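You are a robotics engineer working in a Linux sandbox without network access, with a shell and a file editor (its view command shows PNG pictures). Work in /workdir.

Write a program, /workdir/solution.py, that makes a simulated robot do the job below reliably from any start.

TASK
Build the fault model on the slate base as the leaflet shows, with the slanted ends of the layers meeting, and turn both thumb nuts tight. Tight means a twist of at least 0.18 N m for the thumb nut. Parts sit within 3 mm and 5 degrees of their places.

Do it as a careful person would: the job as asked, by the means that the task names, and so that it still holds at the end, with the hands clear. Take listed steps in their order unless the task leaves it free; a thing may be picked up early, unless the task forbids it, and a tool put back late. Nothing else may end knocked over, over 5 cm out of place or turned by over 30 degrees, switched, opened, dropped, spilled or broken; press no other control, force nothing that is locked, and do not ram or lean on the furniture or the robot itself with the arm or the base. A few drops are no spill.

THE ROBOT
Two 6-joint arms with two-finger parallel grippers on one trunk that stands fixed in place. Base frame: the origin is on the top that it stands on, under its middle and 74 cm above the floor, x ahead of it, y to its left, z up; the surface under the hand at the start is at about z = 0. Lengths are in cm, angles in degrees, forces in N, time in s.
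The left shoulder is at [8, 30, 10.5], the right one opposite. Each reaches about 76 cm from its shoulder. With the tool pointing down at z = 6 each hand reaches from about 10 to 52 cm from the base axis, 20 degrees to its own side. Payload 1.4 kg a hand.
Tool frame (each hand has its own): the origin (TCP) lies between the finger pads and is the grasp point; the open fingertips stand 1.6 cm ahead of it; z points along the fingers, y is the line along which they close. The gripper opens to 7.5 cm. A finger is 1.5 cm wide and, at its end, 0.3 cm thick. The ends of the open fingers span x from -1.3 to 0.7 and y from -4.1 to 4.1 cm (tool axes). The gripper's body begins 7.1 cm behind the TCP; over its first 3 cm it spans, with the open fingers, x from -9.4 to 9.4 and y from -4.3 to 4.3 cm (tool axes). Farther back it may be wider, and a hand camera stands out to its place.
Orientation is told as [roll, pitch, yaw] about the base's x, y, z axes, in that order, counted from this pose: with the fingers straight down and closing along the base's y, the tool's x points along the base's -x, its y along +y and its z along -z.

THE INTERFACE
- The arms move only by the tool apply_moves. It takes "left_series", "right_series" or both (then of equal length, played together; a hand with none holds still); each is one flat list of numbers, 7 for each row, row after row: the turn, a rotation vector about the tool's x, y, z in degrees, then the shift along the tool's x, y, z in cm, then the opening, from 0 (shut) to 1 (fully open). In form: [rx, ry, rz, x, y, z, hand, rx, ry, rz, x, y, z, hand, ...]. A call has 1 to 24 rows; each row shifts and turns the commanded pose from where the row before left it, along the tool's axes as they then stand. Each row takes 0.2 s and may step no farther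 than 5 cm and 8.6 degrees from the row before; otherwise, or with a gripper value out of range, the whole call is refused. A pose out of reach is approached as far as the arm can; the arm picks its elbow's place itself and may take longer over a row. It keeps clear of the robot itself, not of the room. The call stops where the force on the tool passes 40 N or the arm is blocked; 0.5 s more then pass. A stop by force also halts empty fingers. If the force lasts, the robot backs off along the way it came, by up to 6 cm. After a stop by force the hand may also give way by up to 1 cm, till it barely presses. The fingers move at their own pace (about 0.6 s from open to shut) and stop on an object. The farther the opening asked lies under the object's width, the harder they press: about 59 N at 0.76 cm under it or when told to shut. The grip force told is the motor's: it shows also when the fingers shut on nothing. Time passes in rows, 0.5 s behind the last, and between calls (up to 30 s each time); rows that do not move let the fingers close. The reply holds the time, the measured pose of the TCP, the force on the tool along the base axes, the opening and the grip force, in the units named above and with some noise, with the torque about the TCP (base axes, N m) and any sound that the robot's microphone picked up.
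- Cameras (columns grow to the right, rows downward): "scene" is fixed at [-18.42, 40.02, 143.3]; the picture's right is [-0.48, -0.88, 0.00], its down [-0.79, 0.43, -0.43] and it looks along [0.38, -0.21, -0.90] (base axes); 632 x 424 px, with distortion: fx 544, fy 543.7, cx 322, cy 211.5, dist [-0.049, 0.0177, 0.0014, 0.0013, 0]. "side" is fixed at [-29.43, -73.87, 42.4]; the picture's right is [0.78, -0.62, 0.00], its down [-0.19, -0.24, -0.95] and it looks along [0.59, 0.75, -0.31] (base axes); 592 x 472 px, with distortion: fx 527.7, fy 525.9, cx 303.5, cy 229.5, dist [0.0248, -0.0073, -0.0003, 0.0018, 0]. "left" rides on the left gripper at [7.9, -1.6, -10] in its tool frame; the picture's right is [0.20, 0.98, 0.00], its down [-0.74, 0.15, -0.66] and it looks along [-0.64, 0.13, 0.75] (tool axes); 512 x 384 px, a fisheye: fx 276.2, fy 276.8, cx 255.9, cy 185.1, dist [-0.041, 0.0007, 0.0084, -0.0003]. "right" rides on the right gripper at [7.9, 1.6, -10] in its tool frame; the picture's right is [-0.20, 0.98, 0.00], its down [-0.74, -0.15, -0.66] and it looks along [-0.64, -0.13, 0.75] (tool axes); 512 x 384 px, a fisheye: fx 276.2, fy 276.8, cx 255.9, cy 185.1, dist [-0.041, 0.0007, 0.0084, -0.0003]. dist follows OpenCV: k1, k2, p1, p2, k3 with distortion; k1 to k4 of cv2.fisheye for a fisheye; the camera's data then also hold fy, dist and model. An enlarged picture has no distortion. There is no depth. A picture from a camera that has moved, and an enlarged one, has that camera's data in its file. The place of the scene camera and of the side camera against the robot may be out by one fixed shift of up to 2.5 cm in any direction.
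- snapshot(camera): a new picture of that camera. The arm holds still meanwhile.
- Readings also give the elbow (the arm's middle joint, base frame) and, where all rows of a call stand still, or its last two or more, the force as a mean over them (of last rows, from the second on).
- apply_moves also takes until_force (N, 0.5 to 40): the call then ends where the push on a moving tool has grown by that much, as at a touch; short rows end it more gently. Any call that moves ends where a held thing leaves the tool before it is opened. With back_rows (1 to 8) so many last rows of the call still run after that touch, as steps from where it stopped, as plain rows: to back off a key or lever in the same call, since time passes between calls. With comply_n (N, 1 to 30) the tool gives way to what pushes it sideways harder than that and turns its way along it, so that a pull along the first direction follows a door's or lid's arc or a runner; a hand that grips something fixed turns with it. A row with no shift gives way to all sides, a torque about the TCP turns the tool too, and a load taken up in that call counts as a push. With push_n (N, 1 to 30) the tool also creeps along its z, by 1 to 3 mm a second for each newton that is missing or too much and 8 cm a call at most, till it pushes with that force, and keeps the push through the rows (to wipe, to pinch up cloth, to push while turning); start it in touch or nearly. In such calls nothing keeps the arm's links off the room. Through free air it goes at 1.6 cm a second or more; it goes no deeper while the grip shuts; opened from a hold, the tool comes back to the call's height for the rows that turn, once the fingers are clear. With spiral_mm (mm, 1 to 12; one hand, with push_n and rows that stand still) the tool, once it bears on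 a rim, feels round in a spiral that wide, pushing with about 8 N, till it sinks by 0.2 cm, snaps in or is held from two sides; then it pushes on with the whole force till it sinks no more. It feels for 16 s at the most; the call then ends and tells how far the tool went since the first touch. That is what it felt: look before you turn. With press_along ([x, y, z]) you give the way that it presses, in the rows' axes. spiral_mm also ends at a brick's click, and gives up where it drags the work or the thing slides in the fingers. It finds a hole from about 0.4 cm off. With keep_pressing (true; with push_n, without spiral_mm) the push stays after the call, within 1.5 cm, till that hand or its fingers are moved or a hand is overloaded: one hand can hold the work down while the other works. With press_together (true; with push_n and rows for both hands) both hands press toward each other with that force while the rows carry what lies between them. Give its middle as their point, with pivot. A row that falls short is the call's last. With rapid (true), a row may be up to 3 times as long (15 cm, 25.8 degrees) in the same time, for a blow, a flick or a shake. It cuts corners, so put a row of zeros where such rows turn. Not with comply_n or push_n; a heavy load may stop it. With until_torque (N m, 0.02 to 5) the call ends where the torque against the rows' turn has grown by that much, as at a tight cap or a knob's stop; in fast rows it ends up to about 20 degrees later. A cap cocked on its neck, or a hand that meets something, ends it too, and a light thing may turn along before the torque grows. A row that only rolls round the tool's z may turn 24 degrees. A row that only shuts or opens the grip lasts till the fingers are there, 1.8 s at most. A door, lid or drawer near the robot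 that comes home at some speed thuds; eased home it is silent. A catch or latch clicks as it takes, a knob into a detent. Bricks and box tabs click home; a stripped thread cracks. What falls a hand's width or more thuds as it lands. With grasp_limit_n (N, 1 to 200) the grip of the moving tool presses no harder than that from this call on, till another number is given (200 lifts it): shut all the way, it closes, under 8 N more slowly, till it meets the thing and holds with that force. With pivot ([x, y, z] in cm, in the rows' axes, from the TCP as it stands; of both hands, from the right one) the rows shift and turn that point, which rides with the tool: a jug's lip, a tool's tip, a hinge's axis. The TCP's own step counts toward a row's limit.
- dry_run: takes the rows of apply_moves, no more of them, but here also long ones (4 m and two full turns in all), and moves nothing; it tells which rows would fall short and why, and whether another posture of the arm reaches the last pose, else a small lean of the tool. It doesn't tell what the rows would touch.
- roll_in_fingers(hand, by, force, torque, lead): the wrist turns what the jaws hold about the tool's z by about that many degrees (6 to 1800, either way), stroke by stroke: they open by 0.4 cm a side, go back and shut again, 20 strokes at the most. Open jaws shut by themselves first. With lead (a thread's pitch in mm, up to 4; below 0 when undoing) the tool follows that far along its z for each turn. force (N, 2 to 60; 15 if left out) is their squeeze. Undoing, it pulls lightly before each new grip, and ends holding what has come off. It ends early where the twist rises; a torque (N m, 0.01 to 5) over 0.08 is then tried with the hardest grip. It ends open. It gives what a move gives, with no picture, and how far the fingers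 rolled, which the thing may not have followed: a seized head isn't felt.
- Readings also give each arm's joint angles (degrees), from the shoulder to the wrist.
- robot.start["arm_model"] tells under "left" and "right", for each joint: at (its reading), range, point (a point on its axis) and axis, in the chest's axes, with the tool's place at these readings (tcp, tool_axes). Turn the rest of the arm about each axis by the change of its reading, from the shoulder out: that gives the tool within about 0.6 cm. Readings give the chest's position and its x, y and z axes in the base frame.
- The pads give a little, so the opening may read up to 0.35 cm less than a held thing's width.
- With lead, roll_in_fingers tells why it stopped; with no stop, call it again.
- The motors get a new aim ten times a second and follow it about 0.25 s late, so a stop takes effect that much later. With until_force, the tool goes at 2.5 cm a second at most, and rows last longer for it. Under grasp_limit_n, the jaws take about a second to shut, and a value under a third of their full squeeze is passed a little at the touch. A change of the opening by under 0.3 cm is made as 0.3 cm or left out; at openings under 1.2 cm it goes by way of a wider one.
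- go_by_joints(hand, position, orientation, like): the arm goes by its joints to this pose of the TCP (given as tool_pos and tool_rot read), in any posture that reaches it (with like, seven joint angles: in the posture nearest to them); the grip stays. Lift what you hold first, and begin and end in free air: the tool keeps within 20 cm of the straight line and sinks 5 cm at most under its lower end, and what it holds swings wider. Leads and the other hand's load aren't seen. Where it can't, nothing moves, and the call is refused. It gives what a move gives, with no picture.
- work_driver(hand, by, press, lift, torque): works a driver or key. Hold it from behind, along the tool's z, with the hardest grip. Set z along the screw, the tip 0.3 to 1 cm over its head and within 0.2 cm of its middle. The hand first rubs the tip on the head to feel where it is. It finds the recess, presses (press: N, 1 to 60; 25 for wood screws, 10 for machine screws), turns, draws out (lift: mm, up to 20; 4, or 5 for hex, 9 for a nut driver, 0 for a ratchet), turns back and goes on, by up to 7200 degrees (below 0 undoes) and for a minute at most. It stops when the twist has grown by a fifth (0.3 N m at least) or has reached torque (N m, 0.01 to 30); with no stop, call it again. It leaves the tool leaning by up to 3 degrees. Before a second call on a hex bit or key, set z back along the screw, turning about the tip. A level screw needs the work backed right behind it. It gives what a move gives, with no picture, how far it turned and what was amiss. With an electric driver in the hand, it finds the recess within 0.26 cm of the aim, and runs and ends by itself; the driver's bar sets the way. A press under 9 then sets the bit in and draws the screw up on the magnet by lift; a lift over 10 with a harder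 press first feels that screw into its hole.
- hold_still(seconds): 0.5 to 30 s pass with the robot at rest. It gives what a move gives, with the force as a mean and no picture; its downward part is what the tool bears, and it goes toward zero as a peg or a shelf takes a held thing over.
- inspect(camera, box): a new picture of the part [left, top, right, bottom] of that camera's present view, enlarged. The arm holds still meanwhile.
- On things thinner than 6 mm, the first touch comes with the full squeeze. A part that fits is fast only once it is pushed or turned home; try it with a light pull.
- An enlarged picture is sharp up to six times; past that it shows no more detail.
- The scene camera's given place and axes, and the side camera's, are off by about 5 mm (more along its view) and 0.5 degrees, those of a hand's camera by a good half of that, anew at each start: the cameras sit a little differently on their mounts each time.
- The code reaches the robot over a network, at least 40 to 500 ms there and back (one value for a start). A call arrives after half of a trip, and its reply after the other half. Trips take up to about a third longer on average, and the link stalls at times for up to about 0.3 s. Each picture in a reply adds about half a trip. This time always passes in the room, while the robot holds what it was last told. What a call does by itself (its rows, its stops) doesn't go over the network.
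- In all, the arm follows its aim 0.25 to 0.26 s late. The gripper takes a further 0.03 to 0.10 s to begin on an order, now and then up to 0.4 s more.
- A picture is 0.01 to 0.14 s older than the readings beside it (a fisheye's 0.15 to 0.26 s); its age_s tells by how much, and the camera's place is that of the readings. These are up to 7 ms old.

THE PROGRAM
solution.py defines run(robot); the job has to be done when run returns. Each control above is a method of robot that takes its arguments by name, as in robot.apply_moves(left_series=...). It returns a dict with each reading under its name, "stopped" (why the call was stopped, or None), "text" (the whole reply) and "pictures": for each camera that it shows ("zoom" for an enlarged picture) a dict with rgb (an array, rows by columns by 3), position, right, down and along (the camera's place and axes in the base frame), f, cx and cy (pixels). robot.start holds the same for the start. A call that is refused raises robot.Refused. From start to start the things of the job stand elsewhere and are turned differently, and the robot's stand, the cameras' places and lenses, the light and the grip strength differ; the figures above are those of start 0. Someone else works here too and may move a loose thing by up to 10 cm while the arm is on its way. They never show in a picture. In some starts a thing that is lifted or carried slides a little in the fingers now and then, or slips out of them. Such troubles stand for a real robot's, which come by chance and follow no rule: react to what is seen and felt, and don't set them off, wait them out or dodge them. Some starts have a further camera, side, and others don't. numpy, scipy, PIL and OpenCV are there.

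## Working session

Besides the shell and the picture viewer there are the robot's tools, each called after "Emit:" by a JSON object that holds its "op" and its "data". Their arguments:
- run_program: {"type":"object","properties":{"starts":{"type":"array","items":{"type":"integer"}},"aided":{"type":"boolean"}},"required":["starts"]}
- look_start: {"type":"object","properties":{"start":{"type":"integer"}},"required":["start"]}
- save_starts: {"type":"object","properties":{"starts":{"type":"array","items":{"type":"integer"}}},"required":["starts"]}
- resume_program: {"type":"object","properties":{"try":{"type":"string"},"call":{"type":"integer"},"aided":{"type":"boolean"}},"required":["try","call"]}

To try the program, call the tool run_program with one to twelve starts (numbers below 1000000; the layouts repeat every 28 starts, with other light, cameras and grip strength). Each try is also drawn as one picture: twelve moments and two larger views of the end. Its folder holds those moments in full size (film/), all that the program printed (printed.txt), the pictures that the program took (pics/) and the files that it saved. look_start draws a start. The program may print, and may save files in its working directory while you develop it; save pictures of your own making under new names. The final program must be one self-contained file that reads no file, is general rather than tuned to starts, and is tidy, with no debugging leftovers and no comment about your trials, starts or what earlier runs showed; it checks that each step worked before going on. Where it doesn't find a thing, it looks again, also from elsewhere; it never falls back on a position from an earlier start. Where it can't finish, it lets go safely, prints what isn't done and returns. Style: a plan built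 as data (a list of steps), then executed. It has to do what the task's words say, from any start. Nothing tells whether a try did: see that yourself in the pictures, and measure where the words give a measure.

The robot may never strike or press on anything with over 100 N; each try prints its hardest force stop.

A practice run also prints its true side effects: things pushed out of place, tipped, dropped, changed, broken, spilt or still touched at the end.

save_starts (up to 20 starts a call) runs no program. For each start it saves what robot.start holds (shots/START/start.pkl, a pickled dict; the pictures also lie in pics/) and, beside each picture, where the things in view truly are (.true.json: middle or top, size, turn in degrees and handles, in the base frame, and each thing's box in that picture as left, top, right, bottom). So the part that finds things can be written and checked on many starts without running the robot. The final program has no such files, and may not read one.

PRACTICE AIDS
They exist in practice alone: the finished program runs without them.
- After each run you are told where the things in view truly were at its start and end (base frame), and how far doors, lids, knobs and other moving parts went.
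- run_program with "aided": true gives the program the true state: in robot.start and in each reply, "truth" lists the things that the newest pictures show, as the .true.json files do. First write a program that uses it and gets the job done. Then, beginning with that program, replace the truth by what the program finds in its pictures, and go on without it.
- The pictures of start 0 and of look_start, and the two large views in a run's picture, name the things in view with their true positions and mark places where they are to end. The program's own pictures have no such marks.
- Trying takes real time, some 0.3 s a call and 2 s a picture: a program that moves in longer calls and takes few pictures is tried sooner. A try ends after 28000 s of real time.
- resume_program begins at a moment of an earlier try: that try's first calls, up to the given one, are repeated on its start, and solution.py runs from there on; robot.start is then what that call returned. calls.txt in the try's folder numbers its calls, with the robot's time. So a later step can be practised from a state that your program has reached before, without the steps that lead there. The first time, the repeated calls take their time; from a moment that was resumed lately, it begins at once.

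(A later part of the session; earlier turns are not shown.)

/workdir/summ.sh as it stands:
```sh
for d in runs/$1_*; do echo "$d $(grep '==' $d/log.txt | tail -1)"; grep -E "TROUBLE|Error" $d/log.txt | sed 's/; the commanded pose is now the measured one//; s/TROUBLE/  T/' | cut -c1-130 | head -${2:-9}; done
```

Emit:
{"op": "run_program", "data": {"starts": [96,97,98,99,100,101,102,103,104,106,107,110]}}

```text
start 96: the program ran to its end; ended at 1409 s after 968 calls; force stops 0; side effects: none; picture: runs/029_start96/film.png
truly, at the start (base frame, cm): slate base middle [38.9, 6.8, 6.7], turned -89.0 degrees; pink layer middle [36.3, 33.6, 1.2], turned -85.0 degrees; red layer middle [24.4, -39.0, 0.8], turned 41.0 degrees; black layer middle [60.0, 43.9, 0.7], turned -56.0 degrees; blue layer middle [34.4, -25.6, 0.8], turned -91.0 degrees; cream layer middle [18.7, 43.0, 1.0], turned -42.0 degrees; green layer middle [27.3, -11.8, 0.7], turned 178.0 degrees; red layer middle [24.3, 12.9, 0.8], turned 102.0 degrees; black layer middle [46.3, 43.5, 0.7], turned 111.0 degrees; blue layer middle [13.1, -11.6, 0.8], turned 129.0 degrees; cream layer middle [25.0, 27.2, 1.0], turned -69.0 degrees; yellow layer middle [53.1, -17.9, 1.2], turned 161.0 degrees; green layer middle [7.4, 13.3, 0.7], turned 46.0 degrees; thumb nut middle [42.7, 29.8, 0.7], turned 20.0 degrees; thumb nut middle [27.1, -1.5, 0.7], turned 87.0 degrees; leaflet middle [64.5, 12.3, 13.3], turned -83.0 degrees
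truly, at the end (base frame, cm): slate base middle [38.8, 6.8, 6.7], turned -89.0 degrees; pink layer middle [38.7, 10.9, 3.4], turned -89.0 degrees; red layer middle [38.7, 11.5, 5.4], turned -91.0 degrees; black layer middle [38.7, 11.9, 6.8], turned -90.0 degrees; blue layer middle [38.7, 12.2, 8.3], turned -89.0 degrees; cream layer middle [38.7, 12.5, 10.1], turned -89.0 degrees; green layer middle [38.7, 13.0, 11.7], turned -89.0 degrees; red layer middle [38.9, 0.7, 3.0], turned -90.0 degrees; black layer middle [38.9, 0.9, 4.4], turned -89.0 degrees; blue layer middle [38.9, 1.3, 5.9], turned -89.0 degrees; cream layer middle [38.9, 1.8, 7.7], turned -89.0 degrees; yellow layer middle [38.9, 2.4, 9.9], turned -89.0 degrees; green layer middle [38.8, 2.6, 11.7], turned -87.0 degrees; thumb nut middle [38.8, 12.0, 13.1], turned 1.0 degrees; thumb nut middle [38.9, 1.6, 13.1], turned -116.0 degrees; plaster spine middle [26.0, 86.6, 3.0], turned -84.0 degrees
The fault model is built and both thumb nuts are tight.

start 97: the program ran to its end; ended at 1616 s after 1007 calls; force stops 0; side effects: none; picture: runs/029_start97/film.png
truly, at the start (base frame, cm): slate base middle [37.5, -0.8, 6.7], turned -84.0 degrees; pink layer middle [24.2, 21.0, 1.2], turned -67.0 degrees; red layer middle [23.2, -43.2, 0.8], turned -112.0 degrees; black layer middle [47.3, 42.6, 0.7], turned 7.0 degrees; blue layer middle [19.8, -10.1, 0.8], turned 51.0 degrees; cream layer middle [17.9, 40.3, 1.0], turned -140.0 degrees; green layer middle [39.3, -41.4, 0.7], turned 90.0 degrees; red layer middle [36.0, -23.6, 0.8], turned 62.0 degrees; black layer middle [36.1, 46.3, 0.7], turned 89.0 degrees; blue layer middle [53.0, -36.5, 0.8], turned 75.0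 degrees; cream layer middle [42.3, 18.8, 1.0], turned 18.0 degrees; yellow layer middle [49.2, -20.9, 1.2], turned -87.0 degrees; green layer middle [49.3, 29.1, 0.7], turned 175.0 degrees; thumb nut middle [20.3, 8.6, 0.7], turned -5.0 degrees; thumb nut middle [25.9, 4.7, 0.7], turned 43.0 degrees; leaflet middle [64.2, -1.0, 13.3], turned -86.0 degrees
truly, at the end (base frame, cm): slate base middle [37.5, -0.8, 6.7], turned -84.0 degrees; pink layer middle [37.0, 3.3, 3.4], turned -84.0 degrees; red layer middle [37.0, 3.9, 5.4], turned -84.0 degrees; black layer middle [36.9, 4.3, 6.8], turned -84.0 degrees; blue layer middle [36.9, 4.6, 8.3], turned -84.0 degrees; cream layer middle [36.9, 5.0, 10.1], turned -84.0 degrees; green layer middle [36.9, 5.3, 11.7], turned -82.0 degrees; red layer middle [38.1, -6.8, 3.0], turned -85.0 degrees; black layer middle [38.1, -6.5, 4.4], turned -84.0 degrees; blue layer middle [38.0, -6.2, 5.9], turned -84.0 degrees; cream layer middle [37.9, -5.8, 7.7], turned -84.0 degrees; yellow layer middle [37.9, -5.2, 9.9], turned -84.0 degrees; green layer middle [38.0, -4.9, 11.7], turned -84.0 degrees; thumb nut middle [36.9, 4.4, 13.1], turned -10.0 degrees; thumb nut middle [38.0, -5.9, 13.1], turned 13.0 degrees
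The fault model is built and both thumb nuts are tight.

start 98: the program ran to its end; ended at 1497 s after 965 calls; force stops 0; side effects: none; picture: runs/029_start98/film.png
truly, at the start (base frame, cm): slate base middle [39.6, 7.1, 6.7], turned -78.0 degrees; pink layer middle [51.1, 51.7, 1.2], turned -48.0 degrees; red layer middle [33.1, -28.2, 0.8], turned -113.0 degrees; black layer middle [27.2, 53.1, 0.7], turned -171.0 degrees; blue layer middle [16.2, -27.1, 0.8], turned -110.0 degrees; cream layer middle [14.7, 47.6, 1.0], turned -62.0 degrees; green layer middle [16.3, -8.0, 0.7], turned 157.0 degrees; red layer middle [43.6, -19.5, 0.8], turned 46.0 degrees; black layer middle [28.3, 41.3, 0.7], turned 140.0 degrees; blue layer middle [49.0, -38.9, 0.8], turned -53.0 degrees; cream layer middle [19.4, 29.5, 1.0], turned 13.0 degrees; yellow layer middle [57.9, -21.5, 1.2], turned 131.0 degrees; green layer middle [38.0, 29.3, 0.7], turned 28.0 degrees; thumb nut middle [16.2, 14.4, 0.7], turned 85.0 degrees; thumb nut middle [20.2, -0.1, 0.7], turned -10.0 degrees; leaflet middle [61.9, 16.0, 13.3], turned -80.0 degrees
truly, at the end (base frame, cm): slate base middle [39.6, 7.1, 6.7], turned -78.0 degrees; pink layer middle [38.8, 11.1, 3.4], turned -78.0 degrees; red layer middle [38.7, 11.7, 5.4], turned -78.0 degrees; black layer middle [38.6, 12.1, 6.8], turned -78.0 degrees; blue layer middle [38.6, 12.4, 8.3], turned -79.0 degrees; cream layer middle [38.5, 12.7, 10.1], turned -79.0 degrees; green layer middle [38.4, 13.2, 11.7], turned -78.0 degrees; red layer middle [40.8, 1.1, 3.0], turned -79.0 degrees; black layer middle [40.8, 1.4, 4.4], turned -78.0 degrees; cream layer middle [40.6, 2.2, 7.7], turned -78.0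 degrees; yellow layer middle [40.5, 2.8, 9.9], turned -79.0 degrees; green layer middle [40.4, 3.1, 11.7], turned -78.0 degrees; thumb nut middle [38.6, 12.2, 13.1], turned 112.0 degrees; thumb nut middle [40.7, 2.0, 13.1], turned 42.0 degrees; plaster spine middle [29.8, 84.8, 3.0], turned -86.0 degrees; plaster spine middle [29.6, 88.1, 3.0], turned -86.0 degrees
The fault model is built and both thumb nuts are tight.

start 99: the program ran to its end; ended at 1568 s after 934 calls; force stops 0; side effects: none; picture: runs/029_start99/film.png
truly, at the start (base frame, cm): slate base middle [34.9, 5.8, 6.7], turned -86.0 degrees; pink layer middle [18.3, 8.2, 1.2], turned -106.0 degrees; red layer middle [23.6, -34.9, 0.8], turned 62.0 degrees; black layer middle [36.2, 56.3, 0.7], turned 41.0 degrees; blue layer middle [15.8, -19.6, 0.8], turned -74.0 degrees; cream layer middle [43.7, 26.5, 1.0], turned 169.0 degrees; green layer middle [46.0, -31.2, 0.7], turned 10.0 degrees; red layer middle [35.6, -14.4, 0.8], turned 178.0 degrees; black layer middle [7.4, 10.8, 0.7], turned 176.0 degrees; blue layer middle [35.7, -23.3, 0.8], turned -2.0 degrees; cream layer middle [33.0, 30.4, 1.0], turned 86.0 degrees; yellow layer middle [53.2, -19.5, 1.2], turned -14.0 degrees; green layer middle [24.3, 44.8, 0.7], turned -103.0 degrees; thumb nut middle [26.3, 27.2, 0.7], turned 23.0 degrees; thumb nut middle [15.5, -3.9, 0.7], turned 95.0 degrees; leaflet middle [62.3, 8.8, 13.3], turned -89.0 degrees
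truly, at the end (base frame, cm): slate base middle [34.9, 5.8, 6.7], turned -87.0 degrees; pink layer middle [34.7, 10.0, 3.4], turned -86.0 degrees; red layer middle [34.6, 10.5, 5.4], turned -87.0 degrees; black layer middle [34.6, 10.8, 6.8], turned -88.0 degrees; blue layer middle [34.6, 11.2, 8.3], turned -86.0 degrees; cream layer middle [34.6, 11.4, 10.1], turned -86.0 degrees; green layer middle [34.6, 12.0, 11.7], turned -87.0 degrees; red layer middle [35.3, -0.3, 3.0], turned -86.0 degrees; black layer middle [35.2, -0.1, 4.4], turned -87.0 degrees; blue layer middle [35.3, 0.4, 5.9], turned -87.0 degrees; cream layer middle [35.3, 0.9, 7.7], turned -86.0 degrees; yellow layer middle [35.3, 1.4, 9.9], turned -86.0 degrees; green layer middle [35.2, 1.6, 11.7], turned -85.0 degrees; thumb nut middle [34.6, 11.0, 13.1], turned -25.0 degrees; thumb nut middle [35.3, 0.6, 13.1], turned 117.0 degrees; plaster spine middle [28.5, 85.3, 3.0], turned -86.0 degrees
The fault model is built and both thumb nuts are tight.

start 100: the program ran to its end; ended at 1540 s after 951 calls; force stops 0; side effects: none; picture: runs/029_start100/film.png
truly, at the start (base frame, cm): slate base middle [36.2, 15.3, 6.7], turned -90.0 degrees; pink layer middle [18.8, 45.3, 1.2], turned 103.0 degrees; red layer middle [28.8, -10.4, 0.8], turned 166.0 degrees; black layer middle [53.8, 54.2, 0.7], turned 154.0 degrees; blue layer middle [14.4, 3.4, 0.8], turned -94.0 degrees; cream layer middle [28.3, 52.6, 1.0], turned -104.0 degrees; green layer middle [27.4, -26.9, 0.7], turned -59.0 degrees; red layer middle [6.3, -14.0, 0.8], turned -95.0 degrees; black layer middle [35.9, 49.6, 0.7], turned 91.0 degrees; blue layer middle [42.2, -9.5, 0.8], turned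 159.0 degrees; cream layer middle [29.7, 37.5, 1.0], turned -179.0 degrees; yellow layer middle [47.6, -31.3, 1.2], turned -89.0 degrees; green layer middle [52.7, 39.3, 0.7], turned 179.0 degrees; thumb nut middle [23.3, 22.4, 0.7], turned -156.0 degrees; thumb nut middle [14.0, 19.7, 0.7], turned -17.0 degrees; plaster spine middle [38.8, 92.3, 3.0], turned -94.0 degrees
truly, at the end (base frame, cm): slate base middle [36.2, 15.3, 6.7], turned -90.0 degrees; pink layer middle [36.2, 19.4, 3.4], turned -91.0 degrees; red layer middle [36.2, 20.0, 5.4], turned -90.0 degrees; black layer middle [36.2, 20.3, 6.8], turned -91.0 degrees; blue layer middle [36.2, 20.6, 8.3], turned -90.0 degrees; cream layer middle [36.2, 21.0, 10.1], turned -90.0 degrees; green layer middle [36.2, 21.4, 11.7], turned -91.0 degrees; red layer middle [36.2, 9.1, 3.0], turned -90.0 degrees; black layer middle [36.1, 9.4, 4.4], turned -90.0 degrees; blue layer middle [36.1, 9.7, 5.9], turned -91.0 degrees; cream layer middle [36.1, 10.3, 7.7], turned -91.0 degrees; yellow layer middle [36.1, 10.8, 9.9], turned -90.0 degrees; green layer middle [36.1, 11.1, 11.7], turned -90.0 degrees; thumb nut middle [36.1, 10.1, 13.1], turned -90.0 degrees; thumb nut middle [36.2, 20.5, 13.1], turned 14.0 degrees
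The fault model is built and both thumb nuts are tight.

start 101: the program ran to its end; ended at 1881 s after 1043 calls; force stops 0; side effects: none; picture: runs/029_start101/film.png
truly, at the start (base frame, cm): slate base middle [33.0, 14.9, 6.7], turned -97.0 degrees; pink layer middle [32.6, 41.4, 1.2], turned -107.0 degrees; red layer middle [16.7, -1.6, 0.8], turned 71.0 degrees; black layer middle [48.9, 58.7, 0.7], turned -16.0 degrees; blue layer middle [17.4, 24.1, 0.8], turned 76.0 degrees; cream layer middle [21.6, 41.3, 1.0], turned -170.0 degrees; green layer middle [32.5, -19.7, 0.7], turned 138.0 degrees; red layer middle [29.0, -6.5, 0.8], turned 108.0 degrees; black layer middle [26.2, 64.2, 0.7], turned -169.0 degrees; blue layer middle [19.3, -20.0, 0.8], turned -105.0 degrees; cream layer middle [54.5, 49.4, 1.0], turned 177.0 degrees; yellow layer middle [44.7, 9.3, 1.2], turned 89.0 degrees; green layer middle [42.7, 42.0, 0.7], turned -93.0 degrees; thumb nut middle [48.1, 30.2, 0.7], turned -137.0 degrees; thumb nut middle [39.5, -7.1, 0.7], turned 105.0 degrees; plaster spine middle [39.3, 94.8, 3.0], turned -95.0 degrees
truly, at the end (base frame, cm): slate base middle [33.0, 14.9, 6.7], turned -97.0 degrees; pink layer middle [33.5, 19.0, 3.4], turned -97.0 degrees; red layer middle [33.6, 19.6, 5.4], turned -97.0 degrees; black layer middle [33.7, 19.9, 6.8], turned -97.0 degrees; blue layer middle [33.7, 20.3, 8.3], turned -97.0 degrees; cream layer middle [33.7, 20.6, 10.1], turned -97.0 degrees; green layer middle [33.7, 21.1, 11.7], turned -97.0 degrees; red layer middle [32.1, 8.8, 3.0], turned -97.0 degrees; black layer middle [32.2, 9.1, 4.4], turned -97.0 degrees; blue layer middle [32.2, 9.5, 5.9], turned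 -97.0 degrees; cream layer middle [32.3, 10.0, 7.7], turned -97.0 degrees; yellow layer middle [32.4, 10.6, 9.9], turned -98.0 degrees; green layer middle [32.5, 10.8, 11.7], turned -97.0 degrees; thumb nut middle [33.6, 20.1, 13.1], turned -136.0 degrees; thumb nut middle [32.3, 9.8, 13.1], turned 143.0 degrees
The fault model is built and both thumb nuts are tight.

start 102: the program ran to its end; ended at 1887 s after 974 calls; force stops 0; side effects: none; picture: runs/029_start102/film.png
truly, at the start (base frame, cm): slate base middle [35.1, -15.4, 6.7], turned -90.0 degrees; pink layer middle [16.6, 16.1, 1.2], turned 85.0 degrees; red layer middle [6.3, -46.5, 0.8], turned 81.0 degrees; black layer middle [35.3, 18.8, 0.7], turned 162.0 degrees; blue layer middle [24.3, -42.2, 0.8], turned 155.0 degrees; cream layer middle [36.4, 29.3, 1.0], turned 146.0 degrees; green layer middle [38.9, -36.2, 0.7], turned -117.0 degrees; red layer middle [43.8, -47.2, 0.8], turned -14.0 degrees; black layer middle [52.2, 17.5, 0.7], turned 162.0 degrees; blue layer middle [35.9, -57.3, 0.8], turned 24.0 degrees; cream layer middle [14.4, -4.4, 1.0], turned -113.0 degrees; yellow layer middle [20.0, -26.9, 1.2], turned 104.0 degrees; green layer middle [38.0, 6.6, 0.7], turned 142.0 degrees; thumb nut middle [24.6, -7.2, 0.7], turned -23.0 degrees; thumb nut middle [35.2, -44.5, 0.7], turned -71.0 degrees; plaster spine middle [31.7, 63.6, 3.0], turned -90.0 degrees
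truly, at the end (base frame, cm): slate base middle [35.1, -15.5, 6.7], turned -90.0 degrees; pink layer middle [35.1, -11.4, 3.4], turned -90.0 degrees; red layer middle [35.1, -10.8, 5.4], turned -90.0 degrees; black layer middle [35.1, -10.4, 6.8], turned -90.0 degrees; blue layer middle [35.1, -10.1, 8.3], turned -89.0 degrees; cream layer middle [35.1, -9.7, 10.1], turned -89.0 degrees; green layer middle [35.0, -9.3, 11.7], turned -90.0 degrees; red layer middle [35.1, -21.6, 3.0], turned -90.0 degrees; black layer middle [35.1, -21.3, 4.4], turned -90.0 degrees; blue layer middle [35.1, -20.9, 5.9], turned -90.0 degrees; cream layer middle [35.1, -20.4, 7.7], turned -90.0 degrees; yellow layer middle [35.0, -19.8, 9.9], turned -90.0 degrees; green layer middle [35.1, -19.6, 11.7], turned -90.0 degrees; thumb nut middle [35.1, -10.3, 13.1], turned -28.0 degrees; thumb nut middle [35.1, -20.7, 13.1], turned 16.0 degrees; slotted block middle [33.8, 73.9, 0.8], turned -90.0 degrees
The fault model is built and both thumb nuts are tight.

start 103: the program ran to its end; ended at 152 s after 101 calls; force stops 0; side effects: none; picture: runs/029_start103/film.png
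truly, at the start (base frame, cm): slate base middle [36.8, -3.1, 6.7], turned -85.0 degrees; pink layer middle [29.1, 20.2, 1.2], turned -94.0 degrees; red layer middle [18.9, -45.5, 0.8], turned -103.0 degrees; black layer middle [50.5, 29.8, 0.7], turned 99.0 degrees; blue layer middle [23.3, -32.1, 0.8], turned -163.0 degrees; cream layer middle [40.3, 48.1, 1.0], turned -48.0 degrees; green layer middle [42.7, -27.9, 0.7], turned 113.0 degrees; red layer middle [21.2, -5.8, 0.8], turned -76.0 degrees; black layer middle [52.1, 45.6, 0.7], turned -52.0 degrees; blue layer middle [57.0, -33.6, 0.8], turned -113.0 degrees; cream layer middle [18.2, 24.4, 1.0], turned -85.0 degrees; yellow layer middle [40.1, -41.2, 1.2], turned -75.0 degrees; green layer middle [41.8, 23.3, 0.7], turned -96.0 degrees; thumb nut middle [25.9, -14.8, 0.7], turned -174.0 degrees; thumb nut middle [49.3, 7.4, 0.7], turned -7.0 degrees; leaflet middle [63.7, -0.4, 13.3], turned -90.0 degrees
truly, at the end (base frame, cm): slate base middle [36.8, -3.1, 6.7], turned -85.0 degrees; pink layer middle [29.1, 20.2, 1.2], turned -94.0 degrees; red layer middle [18.9, -45.5, 0.8], turned -103.0 degrees; black layer middle [50.5, 29.8, 0.7], turned 99.0 degrees; blue layer middle [23.3, -32.1, 0.8], turned -163.0 degrees; cream layer middle [40.3, 48.1, 1.0], turned -48.0 degrees; green layer middle [42.7, -27.9, 0.7], turned 113.0 degrees; red layer middle [21.2, -5.8, 0.8], turned -76.0 degrees; black layer middle [52.1, 45.6, 0.7], turned -52.0 degrees; blue layer middle [57.0, -33.6, 0.8], turned -113.0 degrees; cream layer middle [18.2, 24.4, 1.0], turned -85.0 degrees; yellow layer middle [40.1, -41.2, 1.2], turned -75.0 degrees; green layer middle [41.8, 23.3, 0.7], turned -96.0 degrees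; thumb nut middle [25.9, -14.8, 0.7], turned -174.0 degrees; thumb nut middle [49.3, 7.4, 0.7], turned -7.0 degrees; plaster spine middle [35.3, 79.4, 3.0], turned -91.0 degrees
Not done: read the base's label; find the parts; put the left pink layer on its rods; put

start 104: the program ran to its end; ended at 1720 s after 892 calls; force stops 0; side effects: none; picture: runs/029_start104/film.png
truly, at the start (base frame, cm): slate base middle [34.0, 9.9, 6.7], turned -87.0 degrees; pink layer middle [19.3, 25.0, 1.2], turned 102.0 degrees; red layer middle [20.0, -25.8, 0.8], turned 157.0 degrees; black layer middle [19.0, 42.0, 0.7], turned 118.0 degrees; blue layer middle [17.6, -4.6, 0.8], turned 166.0 degrees; cream layer middle [17.1, 57.7, 1.0], turned 137.0 degrees; green layer middle [54.6, -33.1, 0.7], turned 6.0 degrees; red layer middle [63.2, -23.3, 0.8], turned -63.0 degrees; black layer middle [36.0, 50.6, 0.7], turned -125.0 degrees; blue layer middle [25.6, -38.5, 0.8], turned 108.0 degrees; cream layer middle [38.3, 28.1, 1.0], turned 172.0 degrees; yellow layer middle [45.5, -11.2, 1.2], turned -92.0 degrees; green layer middle [58.9, 42.2, 0.7], turned 176.0 degrees; thumb nut middle [21.9, 4.2, 0.7], turned -157.0 degrees; thumb nut middle [50.4, 19.5, 0.7], turned -102.0 degrees; leaflet middle [64.2, 8.6, 13.3], turned -91.0 degrees
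truly, at the end (base frame, cm): slate base middle [34.0, 9.9, 6.7], turned -87.0 degrees; pink layer middle [33.8, 14.0, 3.4], turned -87.0 degrees; red layer middle [33.8, 14.5, 5.4], turned -86.0 degrees; black layer middle [33.7, 14.9, 6.8], turned -87.0 degrees; blue layer middle [33.7, 15.3, 8.3], turned -87.0 degrees; cream layer middle [33.7, 15.5, 10.1], turned -87.0 degrees; green layer middle [33.7, 16.1, 11.7], turned -88.0 degrees; red layer middle [34.4, 3.7, 3.0], turned -87.0 degrees; black layer middle [34.4, 4.1, 4.4], turned -87.0 degrees; blue layer middle [34.4, 4.4, 5.9], turned -87.0 degrees; cream layer middle [34.3, 4.9, 7.7], turned -86.0 degrees; yellow layer middle [34.3, 5.5, 9.9], turned -86.0 degrees; green layer middle [34.3, 5.8, 11.7], turned -87.0 degrees; thumb nut middle [33.7, 15.1, 13.1], turned -109.0 degrees; thumb nut middle [34.3, 4.7, 13.1], turned -88.0 degrees
The fault model is built and both thumb nuts are tight.

start 106: the program ran to its end; ended at 2293 s after 1309 calls; force stops 0; side effects: none; picture: runs/029_start106/film.png
truly, at the start (base frame, cm): slate base middle [46.7, -0.1, 6.7], turned 88.0 degrees; pink layer middle [35.6, 15.1, 1.2], turned -95.0 degrees; red layer middle [21.1, -47.0, 0.8], turned -80.0 degrees; black layer middle [36.9, 46.5, 0.7], turned 48.0 degrees; blue layer middle [18.2, -33.4, 0.8], turned 80.0 degrees; cream layer middle [15.5, 17.0, 1.0], turned 160.0 degrees; green layer middle [45.0, -37.5, 0.7], turned -179.0 degrees; red layer middle [11.2, -10.1, 0.8], turned 20.0 degrees; black layer middle [19.4, 29.9, 0.7], turned 153.0 degrees; blue layer middle [33.4, -31.9, 0.8], turned -134.0 degrees; cream layer middle [33.7, 26.1, 1.0], turned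 -179.0 degrees; yellow layer middle [32.7, -14.9, 1.2], turned 50.0 degrees; green layer middle [52.8, 32.4, 0.7], turned -83.0 degrees; thumb nut middle [44.7, -23.5, 0.7], turned 158.0 degrees; thumb nut middle [23.0, -1.3, 0.7], turned 124.0 degrees; leaflet middle [64.8, -5.0, 13.3], turned -91.0 degrees
truly, at the end (base frame, cm): slate base middle [46.7, -0.1, 6.7], turned 88.0 degrees; pink layer middle [46.6, -4.3, 3.4], turned 88.0 degrees; red layer middle [46.6, -4.8, 5.4], turned 88.0 degrees; black layer middle [46.6, -5.2, 6.8], turned 89.0 degrees; blue layer middle [46.5, -5.5, 8.3], turned 89.0 degrees; cream layer middle [46.6, -5.8, 10.1], turned 88.0 degrees; green layer middle [46.6, -6.3, 11.7], turned 89.0 degrees; red layer middle [46.8, 6.0, 3.0], turned 89.0 degrees; black layer middle [46.8, 5.8, 4.4], turned 88.0 degrees; blue layer middle [46.8, 5.4, 5.9], turned 89.0 degrees; cream layer middle [46.9, 4.9, 7.7], turned 89.0 degrees; yellow layer middle [46.8, 4.4, 9.9], turned 88.0 degrees; green layer middle [46.8, 4.1, 11.7], turned 89.0 degrees; thumb nut middle [46.8, 5.1, 13.1], turned 46.0 degrees; thumb nut middle [46.6, -5.3, 13.1], turned 73.0 degrees; plaster spine middle [37.8, 78.0, 3.0], turned -91.0 degrees
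The fault model is built and both thumb nuts are tight.

start 107: the program ran to its end; ended at 1516 s after 987 calls; force stops 0; side effects: none; picture: runs/029_start107/film.png
truly, at the start (base frame, cm): slate base middle [35.3, 5.4, 6.7], turned -88.0 degrees; pink layer middle [39.5, 25.6, 1.2], turned -18.0 degrees; red layer middle [23.5, -38.6, 0.8], turned -74.0 degrees; black layer middle [20.9, 50.2, 0.7], turned 172.0 degrees; blue layer middle [25.6, -18.2, 0.8], turned 84.0 degrees; cream layer middle [45.8, 40.7, 1.0], turned 85.0 degrees; green layer middle [36.5, -24.4, 0.7], turned 90.0 degrees; red layer middle [35.1, -13.3, 0.8], turned 0.0 degrees; black layer middle [30.9, 40.5, 0.7], turned 53.0 degrees; blue layer middle [11.2, -9.9, 0.8], turned -108.0 degrees; cream layer middle [15.3, 8.1, 1.0], turned 163.0 degrees; yellow layer middle [55.4, -32.0, 1.2], turned 60.0 degrees; green layer middle [46.0, 9.6, 0.7], turned -82.0 degrees; thumb nut middle [24.6, 11.8, 0.7], turned -44.0 degrees; thumb nut middle [25.2, -4.6, 0.7], turned 33.0 degrees; leaflet middle [61.3, 12.0, 13.3], turned -85.0 degrees
truly, at the end (base frame, cm): slate base middle [35.2, 5.4, 6.7], turned -88.0 degrees; pink layer middle [35.0, 9.5, 3.4], turned -88.0 degrees; red layer middle [35.1, 10.1, 5.4], turned -87.0 degrees; black layer middle [35.0, 10.5, 6.8], turned -88.0 degrees; blue layer middle [35.0, 10.7, 8.3], turned -87.0 degrees; cream layer middle [34.9, 11.2, 10.1], turned -88.0 degrees; green layer middle [34.9, 11.6, 11.7], turned -88.0 degrees; red layer middle [35.5, -0.8, 3.0], turned -87.0 degrees; black layer middle [35.4, -0.5, 4.4], turned -88.0 degrees; blue layer middle [35.4, 0.0, 5.9], turned -87.0 degrees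; cream layer middle [35.4, 0.4, 7.7], turned -87.0 degrees; yellow layer middle [35.4, 1.0, 9.9], turned -87.0 degrees; green layer middle [35.3, 1.3, 11.7], turned -86.0 degrees; thumb nut middle [35.0, 10.6, 13.1], turned -23.0 degrees; thumb nut middle [35.4, 0.2, 13.1], turned 83.0 degrees
The fault model is built and both thumb nuts are tight.

start 110: the program ran to its end; ended at 1953 s after 1064 calls; force stops 0; side effects: none; picture: runs/029_start110/film.png
truly, at the start (base frame, cm): slate base middle [34.1, -6.2, 6.7], turned -96.0 degrees; pink layer middle [46.2, -3.9, 1.2], turned 70.0 degrees; red layer middle [15.2, -31.3, 0.8], turned -100.0 degrees; black layer middle [31.6, 43.1, 0.7], turned 45.0 degrees; blue layer middle [23.6, -26.7, 0.8], turned -96.0 degrees; cream layer middle [24.4, 30.8, 1.0], turned -63.0 degrees; green layer middle [46.8, -49.2, 0.7], turned -108.0 degrees; red layer middle [33.2, -33.3, 0.8], turned -78.0 degrees; black layer middle [51.9, 30.7, 0.7], turned -84.0 degrees; blue layer middle [14.0, -48.0, 0.8], turned -64.0 degrees; cream layer middle [17.1, 11.2, 1.0], turned -111.0 degrees; yellow layer middle [42.5, -28.8, 1.2], turned 78.0 degrees; green layer middle [52.2, 19.0, 0.7], turned -4.0 degrees; thumb nut middle [20.0, -0.5, 0.7], turned 9.0 degrees; thumb nut middle [12.2, -19.5, 0.7], turned -87.0 degrees; leaflet middle [60.9, -9.0, 13.3], turned -96.0 degrees
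truly, at the end (base frame, cm): slate base middle [34.1, -6.2, 6.7], turned -96.0 degrees; pink layer middle [34.6, -2.1, 3.4], turned -96.0 degrees; red layer middle [34.6, -1.5, 5.4], turned -96.0 degrees; black layer middle [34.7, -1.3, 6.8], turned -96.0 degrees; blue layer middle [34.7, -0.9, 8.3], turned -96.0 degrees; cream layer middle [34.7, -0.5, 10.1], turned -96.0 degrees; green layer middle [34.7, -0.1, 11.7], turned -97.0 degrees; red layer middle [33.4, -12.3, 3.0], turned -96.0 degrees; black layer middle [33.5, -12.0, 4.4], turned -96.0 degrees; blue layer middle [33.5, -11.6, 5.9], turned -97.0 degrees; cream layer middle [33.6, -11.1, 7.7], turned -97.0 degrees; yellow layer middle [33.7, -10.6, 9.9], turned -96.0 degrees; green layer middle [33.7, -10.4, 11.7], turned -96.0 degrees; thumb nut middle [33.6, -11.4, 13.1], turned 23.0 degrees; thumb nut middle [34.7, -1.0, 13.1], turned -111.0 degrees; plaster spine middle [41.0, 73.2, 3.0], turned -96.0 degrees
The fault model is built and both thumb nuts are tight.
```

```bash
cd /workdir; ./summ.sh 029; grep -h "   label" runs/029_*/log.txt runs/024_*/log.txt | uniq | cut -c1-200; ls runs/029_start103/*.jpg | wc -l; grep "slate" runs/029_start103/log.txt | head -20
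```

```text
runs/029_start100 == take the hands clear 0 1531.4 real 3301
  T 528.3 the left cream layer lies badly in the fingers
runs/029_start101 == take the hands clear 0 1871.6 real 3575
  T 1166.6 the right yellow layer is not as it seemed
runs/029_start102 == take the hands clear 0 1877.6 real 3757
runs/029_start103 == let go 0 150.0 real 204
  T 116.6 the base's label can't be made out
  T 126.2 the base's label can't be made out
  T 130.9 the base's label can't be made out
  T 134.3 the base's label can't be made out
  T 137.8 the base's label can't be made out
  T 141.3 the base's label can't be made out
  T 144.7 the base's label can't be made out
  T 148.2 the base's label can't be made out
runs/029_start104 == take the hands clear 0 1710.8 real 3305
  T 257.1 the right arm was stopped: stopped in row 4 (right hand): the held thing left the tool
  T 943.5 the right arm was stopped: stopped in row 6 (right hand): the held thing left the tool
runs/029_start106 == take the hands clear 0 2283.9 real 4417
  T 201.7 the left pink layer is not as it seemed
  T 302.3 the base is not where it was
  T 383.2 the base is not where it was
  T 794.0 the right arm was stopped: stopped in row 10 (right hand): the held thing left the tool
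  T 1823.1 the base is not where it was
  T 1902.9 the base is not where it was
  T 1986.4 the base is not where it was
runs/029_start107 == take the hands clear 0 1508.2 real 3230
  T 545.6 the left green layer is not as it seemed
runs/029_start110 == take the hands clear 0 1945.5 real 3736
  T 554.3 the left blue layer is not as it seemed
  T 565.8 the left blue layer is not as it seemed
runs/029_start96 == take the hands clear 0 1399.2 real 3237
  T 1157.5 the base is not where it was
runs/029_start97 == take the hands clear 0 1606.8 real 3757
runs/029_start98 == take the hands clear 0 1487.7 real 3225
runs/029_start99 == take the hands clear 0 1559.8 real 3309
  T 219.6 the left red layer is not as it seemed
   label [(-1, 0.67), (-1, 0.62), (-1, 0.54), (-1, 0.74), (-1, 0.64), (-1, 0.77), (-1, 0.87), (-1, 0.56), (-1, 0.62), (-1, 0.62), (-1, 0.52), (-1, 0.56), (-1, 0.65), (-1, 0.59)]
   label [(1, 0.55), (1, 0.65), (1, 0.67), (1, 0.56), (1, 0.33), (1, 0.69), (1, 0.71), (1, 0.57), (1, 0.69), (1, 0.63), (1, 0.58), (1, 0.74), (1, 0.63), (1, 0.49)]
   label [(-1, 0.78), (-1, -0.07), (-1, 0.76), (-1, 0.87), (-1, 0.79), (-1, 0.83), (-1, 0.73), (-1, 0.77), (-1, 0.62), (-1, 0.85), (-1, 0.81), (-1, 0.79), (-1, 0.73)]
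   label [(-1, 0.71), (-1, 0.72), (-1, 0.02), (-1, 0.01), (-1, -0.08), (-1, -0.01), (-1, -0.06), (-1, 0.59), (1, 0.01), (1, 0.01), (-1, 0.2), (-1, 0.32), (-1, 0.64)]
   label [(-1, 0.88), (-1, 0.3), (-1, 0.94), (-1, 0.82), (-1, 0.92), (-1, 0.69), (-1, 0.92), (-1, 0.85), (-1, 0.83), (-1, 0.83), (-1, 0.82), (-1, 0.81), (-1, 0.74)]
   label [(-1, 0.11), (-1, -0.0), (-1, 0.02), (-1, 0.03), (-1, 0.23), (-1, 0.14), (-1, -0.04), (-1, -0.03), (-1, 0.08), (-1, 0.06), (-1, 0.11), (-1, 0.04), (-1, 0.02)]
   label [(-1, 0.71), (-1, 0.71), (-1, 0.69), (-1, 0.75), (-1, 0.79), (-1, 0.69), (-1, 0.74), (-1, 0.66), (-1, 0.6), (-1, 0.09), (-1, 0.63), (-1, 0.65), (-1, 0.54), (-1, 0.74)]
   label [(1, 0.85), (1, 0.68), (1, 0.73), (1, 0.74), (1, 0.78), (1, 0.75), (1, 0.77), (1, -0.03), (1, 0.02), (1, 0.7), (1, 0.72), (1, 0.66), (1, 0.71)]
   label [(-1, 0.65), (-1, 0.6), (-1, 0.86), (-1, 0.8), (-1, 0.8), (-1, 0.85), (-1, 0.8), (-1, 0.56), (-1, 0.26), (1, -0.03), (-1, -0.02), (-1, -0.14), (-1, 0.33), (-1, 0.3)]
   label [(-1, 0.44), (-1, 0.59), (-1, 0.73), (-1, 0.63), (-1, 0.75), (-1, 0.7), (-1, 0.81), (-1, 0.28), (-1, 0.02), (-1, 0.77), (-1, 0.85), (-1, 0.8), (-1, 0.71), (-1, 0.73)]
   label [(-1, 0.59), (-1, 0.7), (-1, 0.77), (-1, 0.84), (-1, 0.83), (-1, 0.78), (-1, 0.69), (-1, 0.6), (-1, -0.06), (-1, 0.12), (-1, 0.21), (-1, 0.47), (-1, 0.49)]
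   label [(-1, 0.81), (-1, 0.72), (-1, 0.72), (-1, 0.73), (-1, 0.73), (-1, 0.78), (-1, 0.75), (-1, 0.7), (-1, 0.7), (-1, 0.16), (-1, 0.62), (-1, 0.59), (-1, 0.64), (-1, 0.4)]
   label [(-1, -0.04), (-1, 0.08), (-1, 0.07), (-1, 0.14), (-1, 0.09), (-1, 0.12), (-1, 0.05), (-1, -0.16), (-1, 0.03), (-1, 0.09), (-1, 0.07), (-1, 0.05), (-1, 0.03), (-1, 0.07)]
   label [(-1, -0.2), (-1, 0.57), (-1, 0.67), (-1, 0.71), (-1, 0.69), (-1, 0.75), (-1, 0.66), (-1, 0.7), (-1, 0.07), (-1, 0.73), (-1, 0.73), (-1, 0.76)]
   label [(1, -0.0), (-1, 0.72), (-1, 0.75), (-1, 0.73), (-1, 0.69), (-1, 0.6), (-1, 0.64), (-1, 0.54), (-1, 0.49), (-1, 0.64), (-1, 0.75), (-1, 0.77), (-1, 0.76), (-1, 0.71)]
   label [(-1, 0.02), (-1, 0.08), (-1, 0.02), (-1, 0.06), (-1, 0.11), (-1, 0.02), (-1, 0.01), (1, 0.04), (-1, -0.05), (-1, -0.07), (-1, 0.01), (-1, -0.03), (-1, 0.0), (-1, 0.02)]
   label [(-1, 0.57), (-1, 0.67), (-1, 0.74), (-1, 0.64), (-1, 0.66), (-1, 0.77), (-1, 0.55), (1, 0.06), (-1, 0.66), (-1, 0.63), (-1, 0.61), (-1, 0.63), (-1, 0.68), (-1, 0.61)]
   label [(-1, -0.08), (-1, 0.66), (-1, 0.74), (-1, 0.71), (-1, 0.71), (-1, 0.61), (-1, 0.68), (-1, 0.32), (-1, 0.69), (-1, 0.67), (-1, 0.65), (-1, 0.65), (-1, 0.72), (-1, 0.68)]
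   label [(-1, 0.53), (-1, 0.74), (-1, 0.82), (-1, 0.85), (-1, 0.89), (-1, 0.84), (-1, 0.72), (1, 0.07), (-1, 0.75), (-1, 0.8), (-1, 0.92), (-1, 0.91), (-1, 0.8), (-1, 0.81)]
   label [(1, -0.02), (-1, 0.58), (-1, 0.55), (-1, 0.67), (-1, 0.62), (-1, 0.68), (-1, 0.45), (-1, 0.61), (-1, 0.62), (-1, 0.6), (-1, 0.62), (-1, 0.61), (-1, 0.64)]
   label [(1, 0.45), (1, 0.59), (1, 0.68), (1, 0.66), (1, 0.62), (1, 0.64), (1, 0.71), (1, 0.61), (1, 0.73), (1, 0.82), (1, 0.77), (1, 0.7)]
   label [(1, 0.47), (1, 0.61), (1, 0.61), (1, 0.56), (1, 0.76), (1, 0.64), (1, -0.01), (1, 0.75), (1, 0.53), (1, 0.61), (1, 0.61), (1, 0.55), (1, 0.59)]
   label [(1, -0.09), (-1, 0.59), (-1, 0.66), (-1, 0.69), (-1, 0.59), (-1, 0.68), (-1, 0.52), (-1, 0.51), (-1, 0.72), (-1, 0.59), (-1, 0.61)]
   label [(-1, 0.03), (-1, 0.71), (-1, 0.79), (-1, 0.77), (-1, 0.68), (-1, 0.65), (-1, 0.67), (-1, 0.02), (-1, 0.62), (-1, 0.54), (-1, 0.7), (-1, 0.66), (-1, 0.7)]
33
    candidate slate base 0.87 [34.5 -2.5] -90
      fit 1 scene slate base 0.83 465
    identify slate base 0.83/0.384
      fit 19 left slate base 0.86 241
      fit 20 left slate base 0.84 264
      fit 21 left slate base 0.84 195
      fit 22 left slate base 0.78 289
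      fit 23 left slate base 0.77 174
      fit 24 left slate base 0.78 206
      fit 25 left slate base 0.74 247
      fit 26 right slate base 0.87 276
      fit 27 right slate base 0.92 100
      fit 28 right slate base 0.8 273
      fit 29 right slate base 0.8 148
      fit 30 right slate base 0.82 186
      fit 31 right slate base 0.78 255
      fit 32 right slate base 0.85 258
```

```bash
cd /workdir && cat tl.py; ls runs/029_start103/pics | sed -n 1,200p | grep -v json | tr '\n' ' '; python3 tl.py 029_start103 19 21 22 23 24 30
```

```text
import cv2,numpy as np,sys
# tl.py run n n n ... 
ims=[];r=None
for a in sys.argv[1:]:
    if '_' in a: r=a
    else: ims.append(cv2.resize(cv2.imread('/workdir/runs/%s/fit_%03d.jpg'%(r,int(a))),(600,450),interpolation=cv2.INTER_AREA))
if len(ims)%2: ims.append(ims[0]*0)
cv2.imwrite('/tmp/a.png',np.vstack([np.hstack(ims[k:k+2]) for k in range(0,len(ims),2)]))
000_left.png 000_right.png 000_scene.png 000_side.png 008_scene.png 009_zoom.png 010_zoom.png 011_zoom.png 012_zoom.png 013_zoom.png 015_zoom.png 016_zoom.png 017_zoom.png 018_zoom.png 020_zoom.png 021_zoom.png 022_zoom.png 023_zoom.png 025_zoom.png 026_zoom.png 030_left.png 031_zoom.png 032_zoom.png 033_zoom.png 039_left.png 042_left.png 046_left.png 050_left.png 053_left.png 057_left.png 060_left.png 069_right.png 073_right.png 077_right.png 080_right.png 084_right.png 087_right.png 091_right.png 099_scene.png 100_zoom.png 103_scene.png 106_scene.png 109_scene.png 112_scene.png 115_scene.png 118_scene.png 121_scene.png 
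```

View /tmp/a.png

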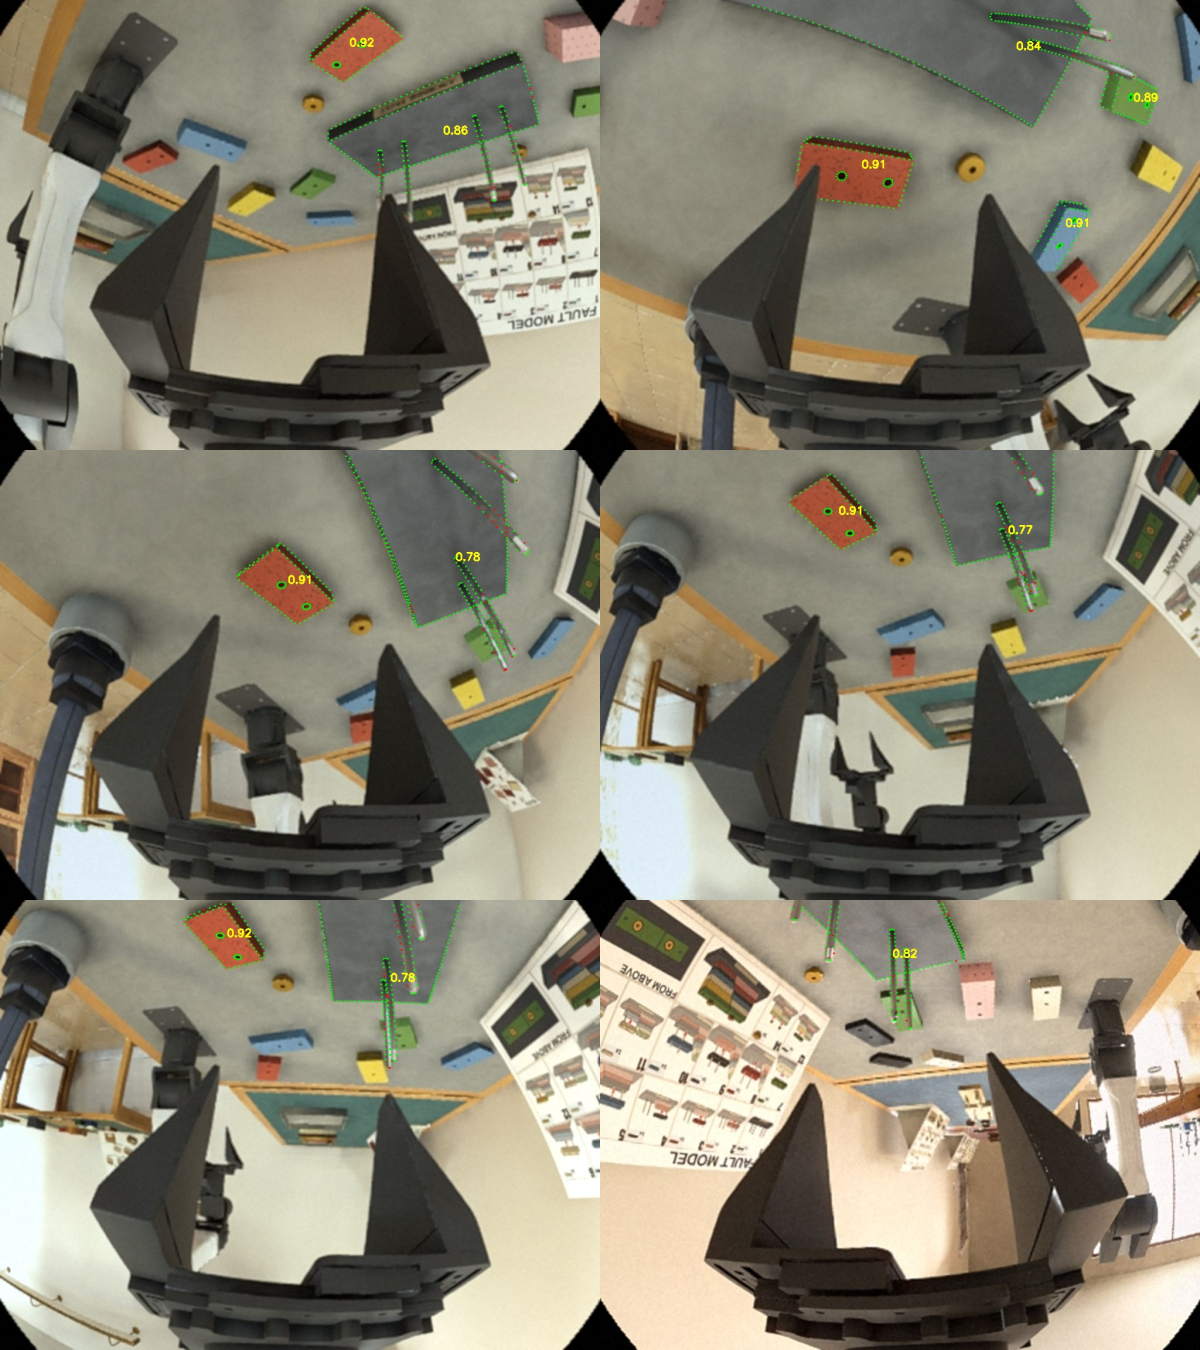

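```bash
cd /workdir && for s in 106 96 110 100 101 107 99; do echo "--- $s"; grep -B3 TROUBLE runs/029_start$s/log.txt | grep -v "^PRINT\|^--" | cut -c1-110; done
```

```text
--- 106
      fit 47 right thumb nut 0.81 81
    identify thumb nut 0.81/0.364 0.81/0.364
TROUBLE 201.7 the left pink layer is not as it seemed
   in hand [ 0.07  0.03  0.26  0.06 -0.05 -0.11] opening 4.55
      fit 54 right slate base 0.54 165
TROUBLE 302.3 the base is not where it was
   in hand [ 0.04  0.02  0.36 -0.01 -0.06  0.1 ] opening 4.59
      fit 60 right slate base 0.55 171
TROUBLE 383.2 the base is not where it was
   in hand [ 0.33  0.28  0.39  0.03  0.02 -0.04] opening 4.51
   !! 794.0 right stopped in row 10 (right hand): the held thing left the tool; the commanded pose is now the 
TROUBLE 794.0 the right arm was stopped: stopped in row 10 (right hand): the held thing left the tool; the com
   in hand [-0.05  0.81  0.    0.05 -0.02 -0.39] opening 2.52
      fit 150 left slate base 0.87 25
TROUBLE 1823.1 the base is not where it was
   in hand [ 0.29  1.29  0.   -0.05  0.02 -0.1 ] opening 2.52
      fit 159 left slate base 0.87 28
TROUBLE 1902.9 the base is not where it was
   in hand [ 0.31  0.76  0.   -0.05  0.06 -0.14] opening 2.44
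      fit 168 left slate base 0.86 29
TROUBLE 1986.4 the base is not where it was
--- 96
   feel 0.9 [ 0.24 -0.39  0.8 ] [1.1, -0.7, 1.9]
      fit 111 left slate base 0.9 20
TROUBLE 1157.5 the base is not where it was
--- 110
      fit 74 right left blue layer 0.75 46
      twin 0.79 0.88
TROUBLE 554.3 the left blue layer is not as it seemed
  bring left blue layer right final 4.0 8.0 [ 14.21 -47.89   0.8 ] -64 -> [ 21.01 -27.14] 96
      fit 75 right left blue layer 0.59 26
TROUBLE 565.8 the left blue layer is not as it seemed
--- 100
      fit 67 left right blue layer 0.87 62
      fit 68 left left cream layer 0.27 109
TROUBLE 528.3 the left cream layer lies badly in the fingers
--- 101
      fit 104 left right yellow layer 0.33 222
    identify right yellow layer 0.33/0.010
TROUBLE 1166.6 the right yellow layer is not as it seemed
--- 107
      fit 70 left left green layer 0.54 267
    identify left green layer 0.54/0.033 0.48/-0.001
TROUBLE 545.6 the left green layer is not as it seemed
--- 99
      fit 39 left left red layer 0.94 205
    identify left red layer 0.94/0.065 0.57/0.077
TROUBLE 219.6 the left red layer is not as it seemed
```

```bash
cd /workdir && python3 tl.py 029_start106 54 150 029_start110 74 75 029_start100 68 029_start96 111
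```

```text
(no output)
```

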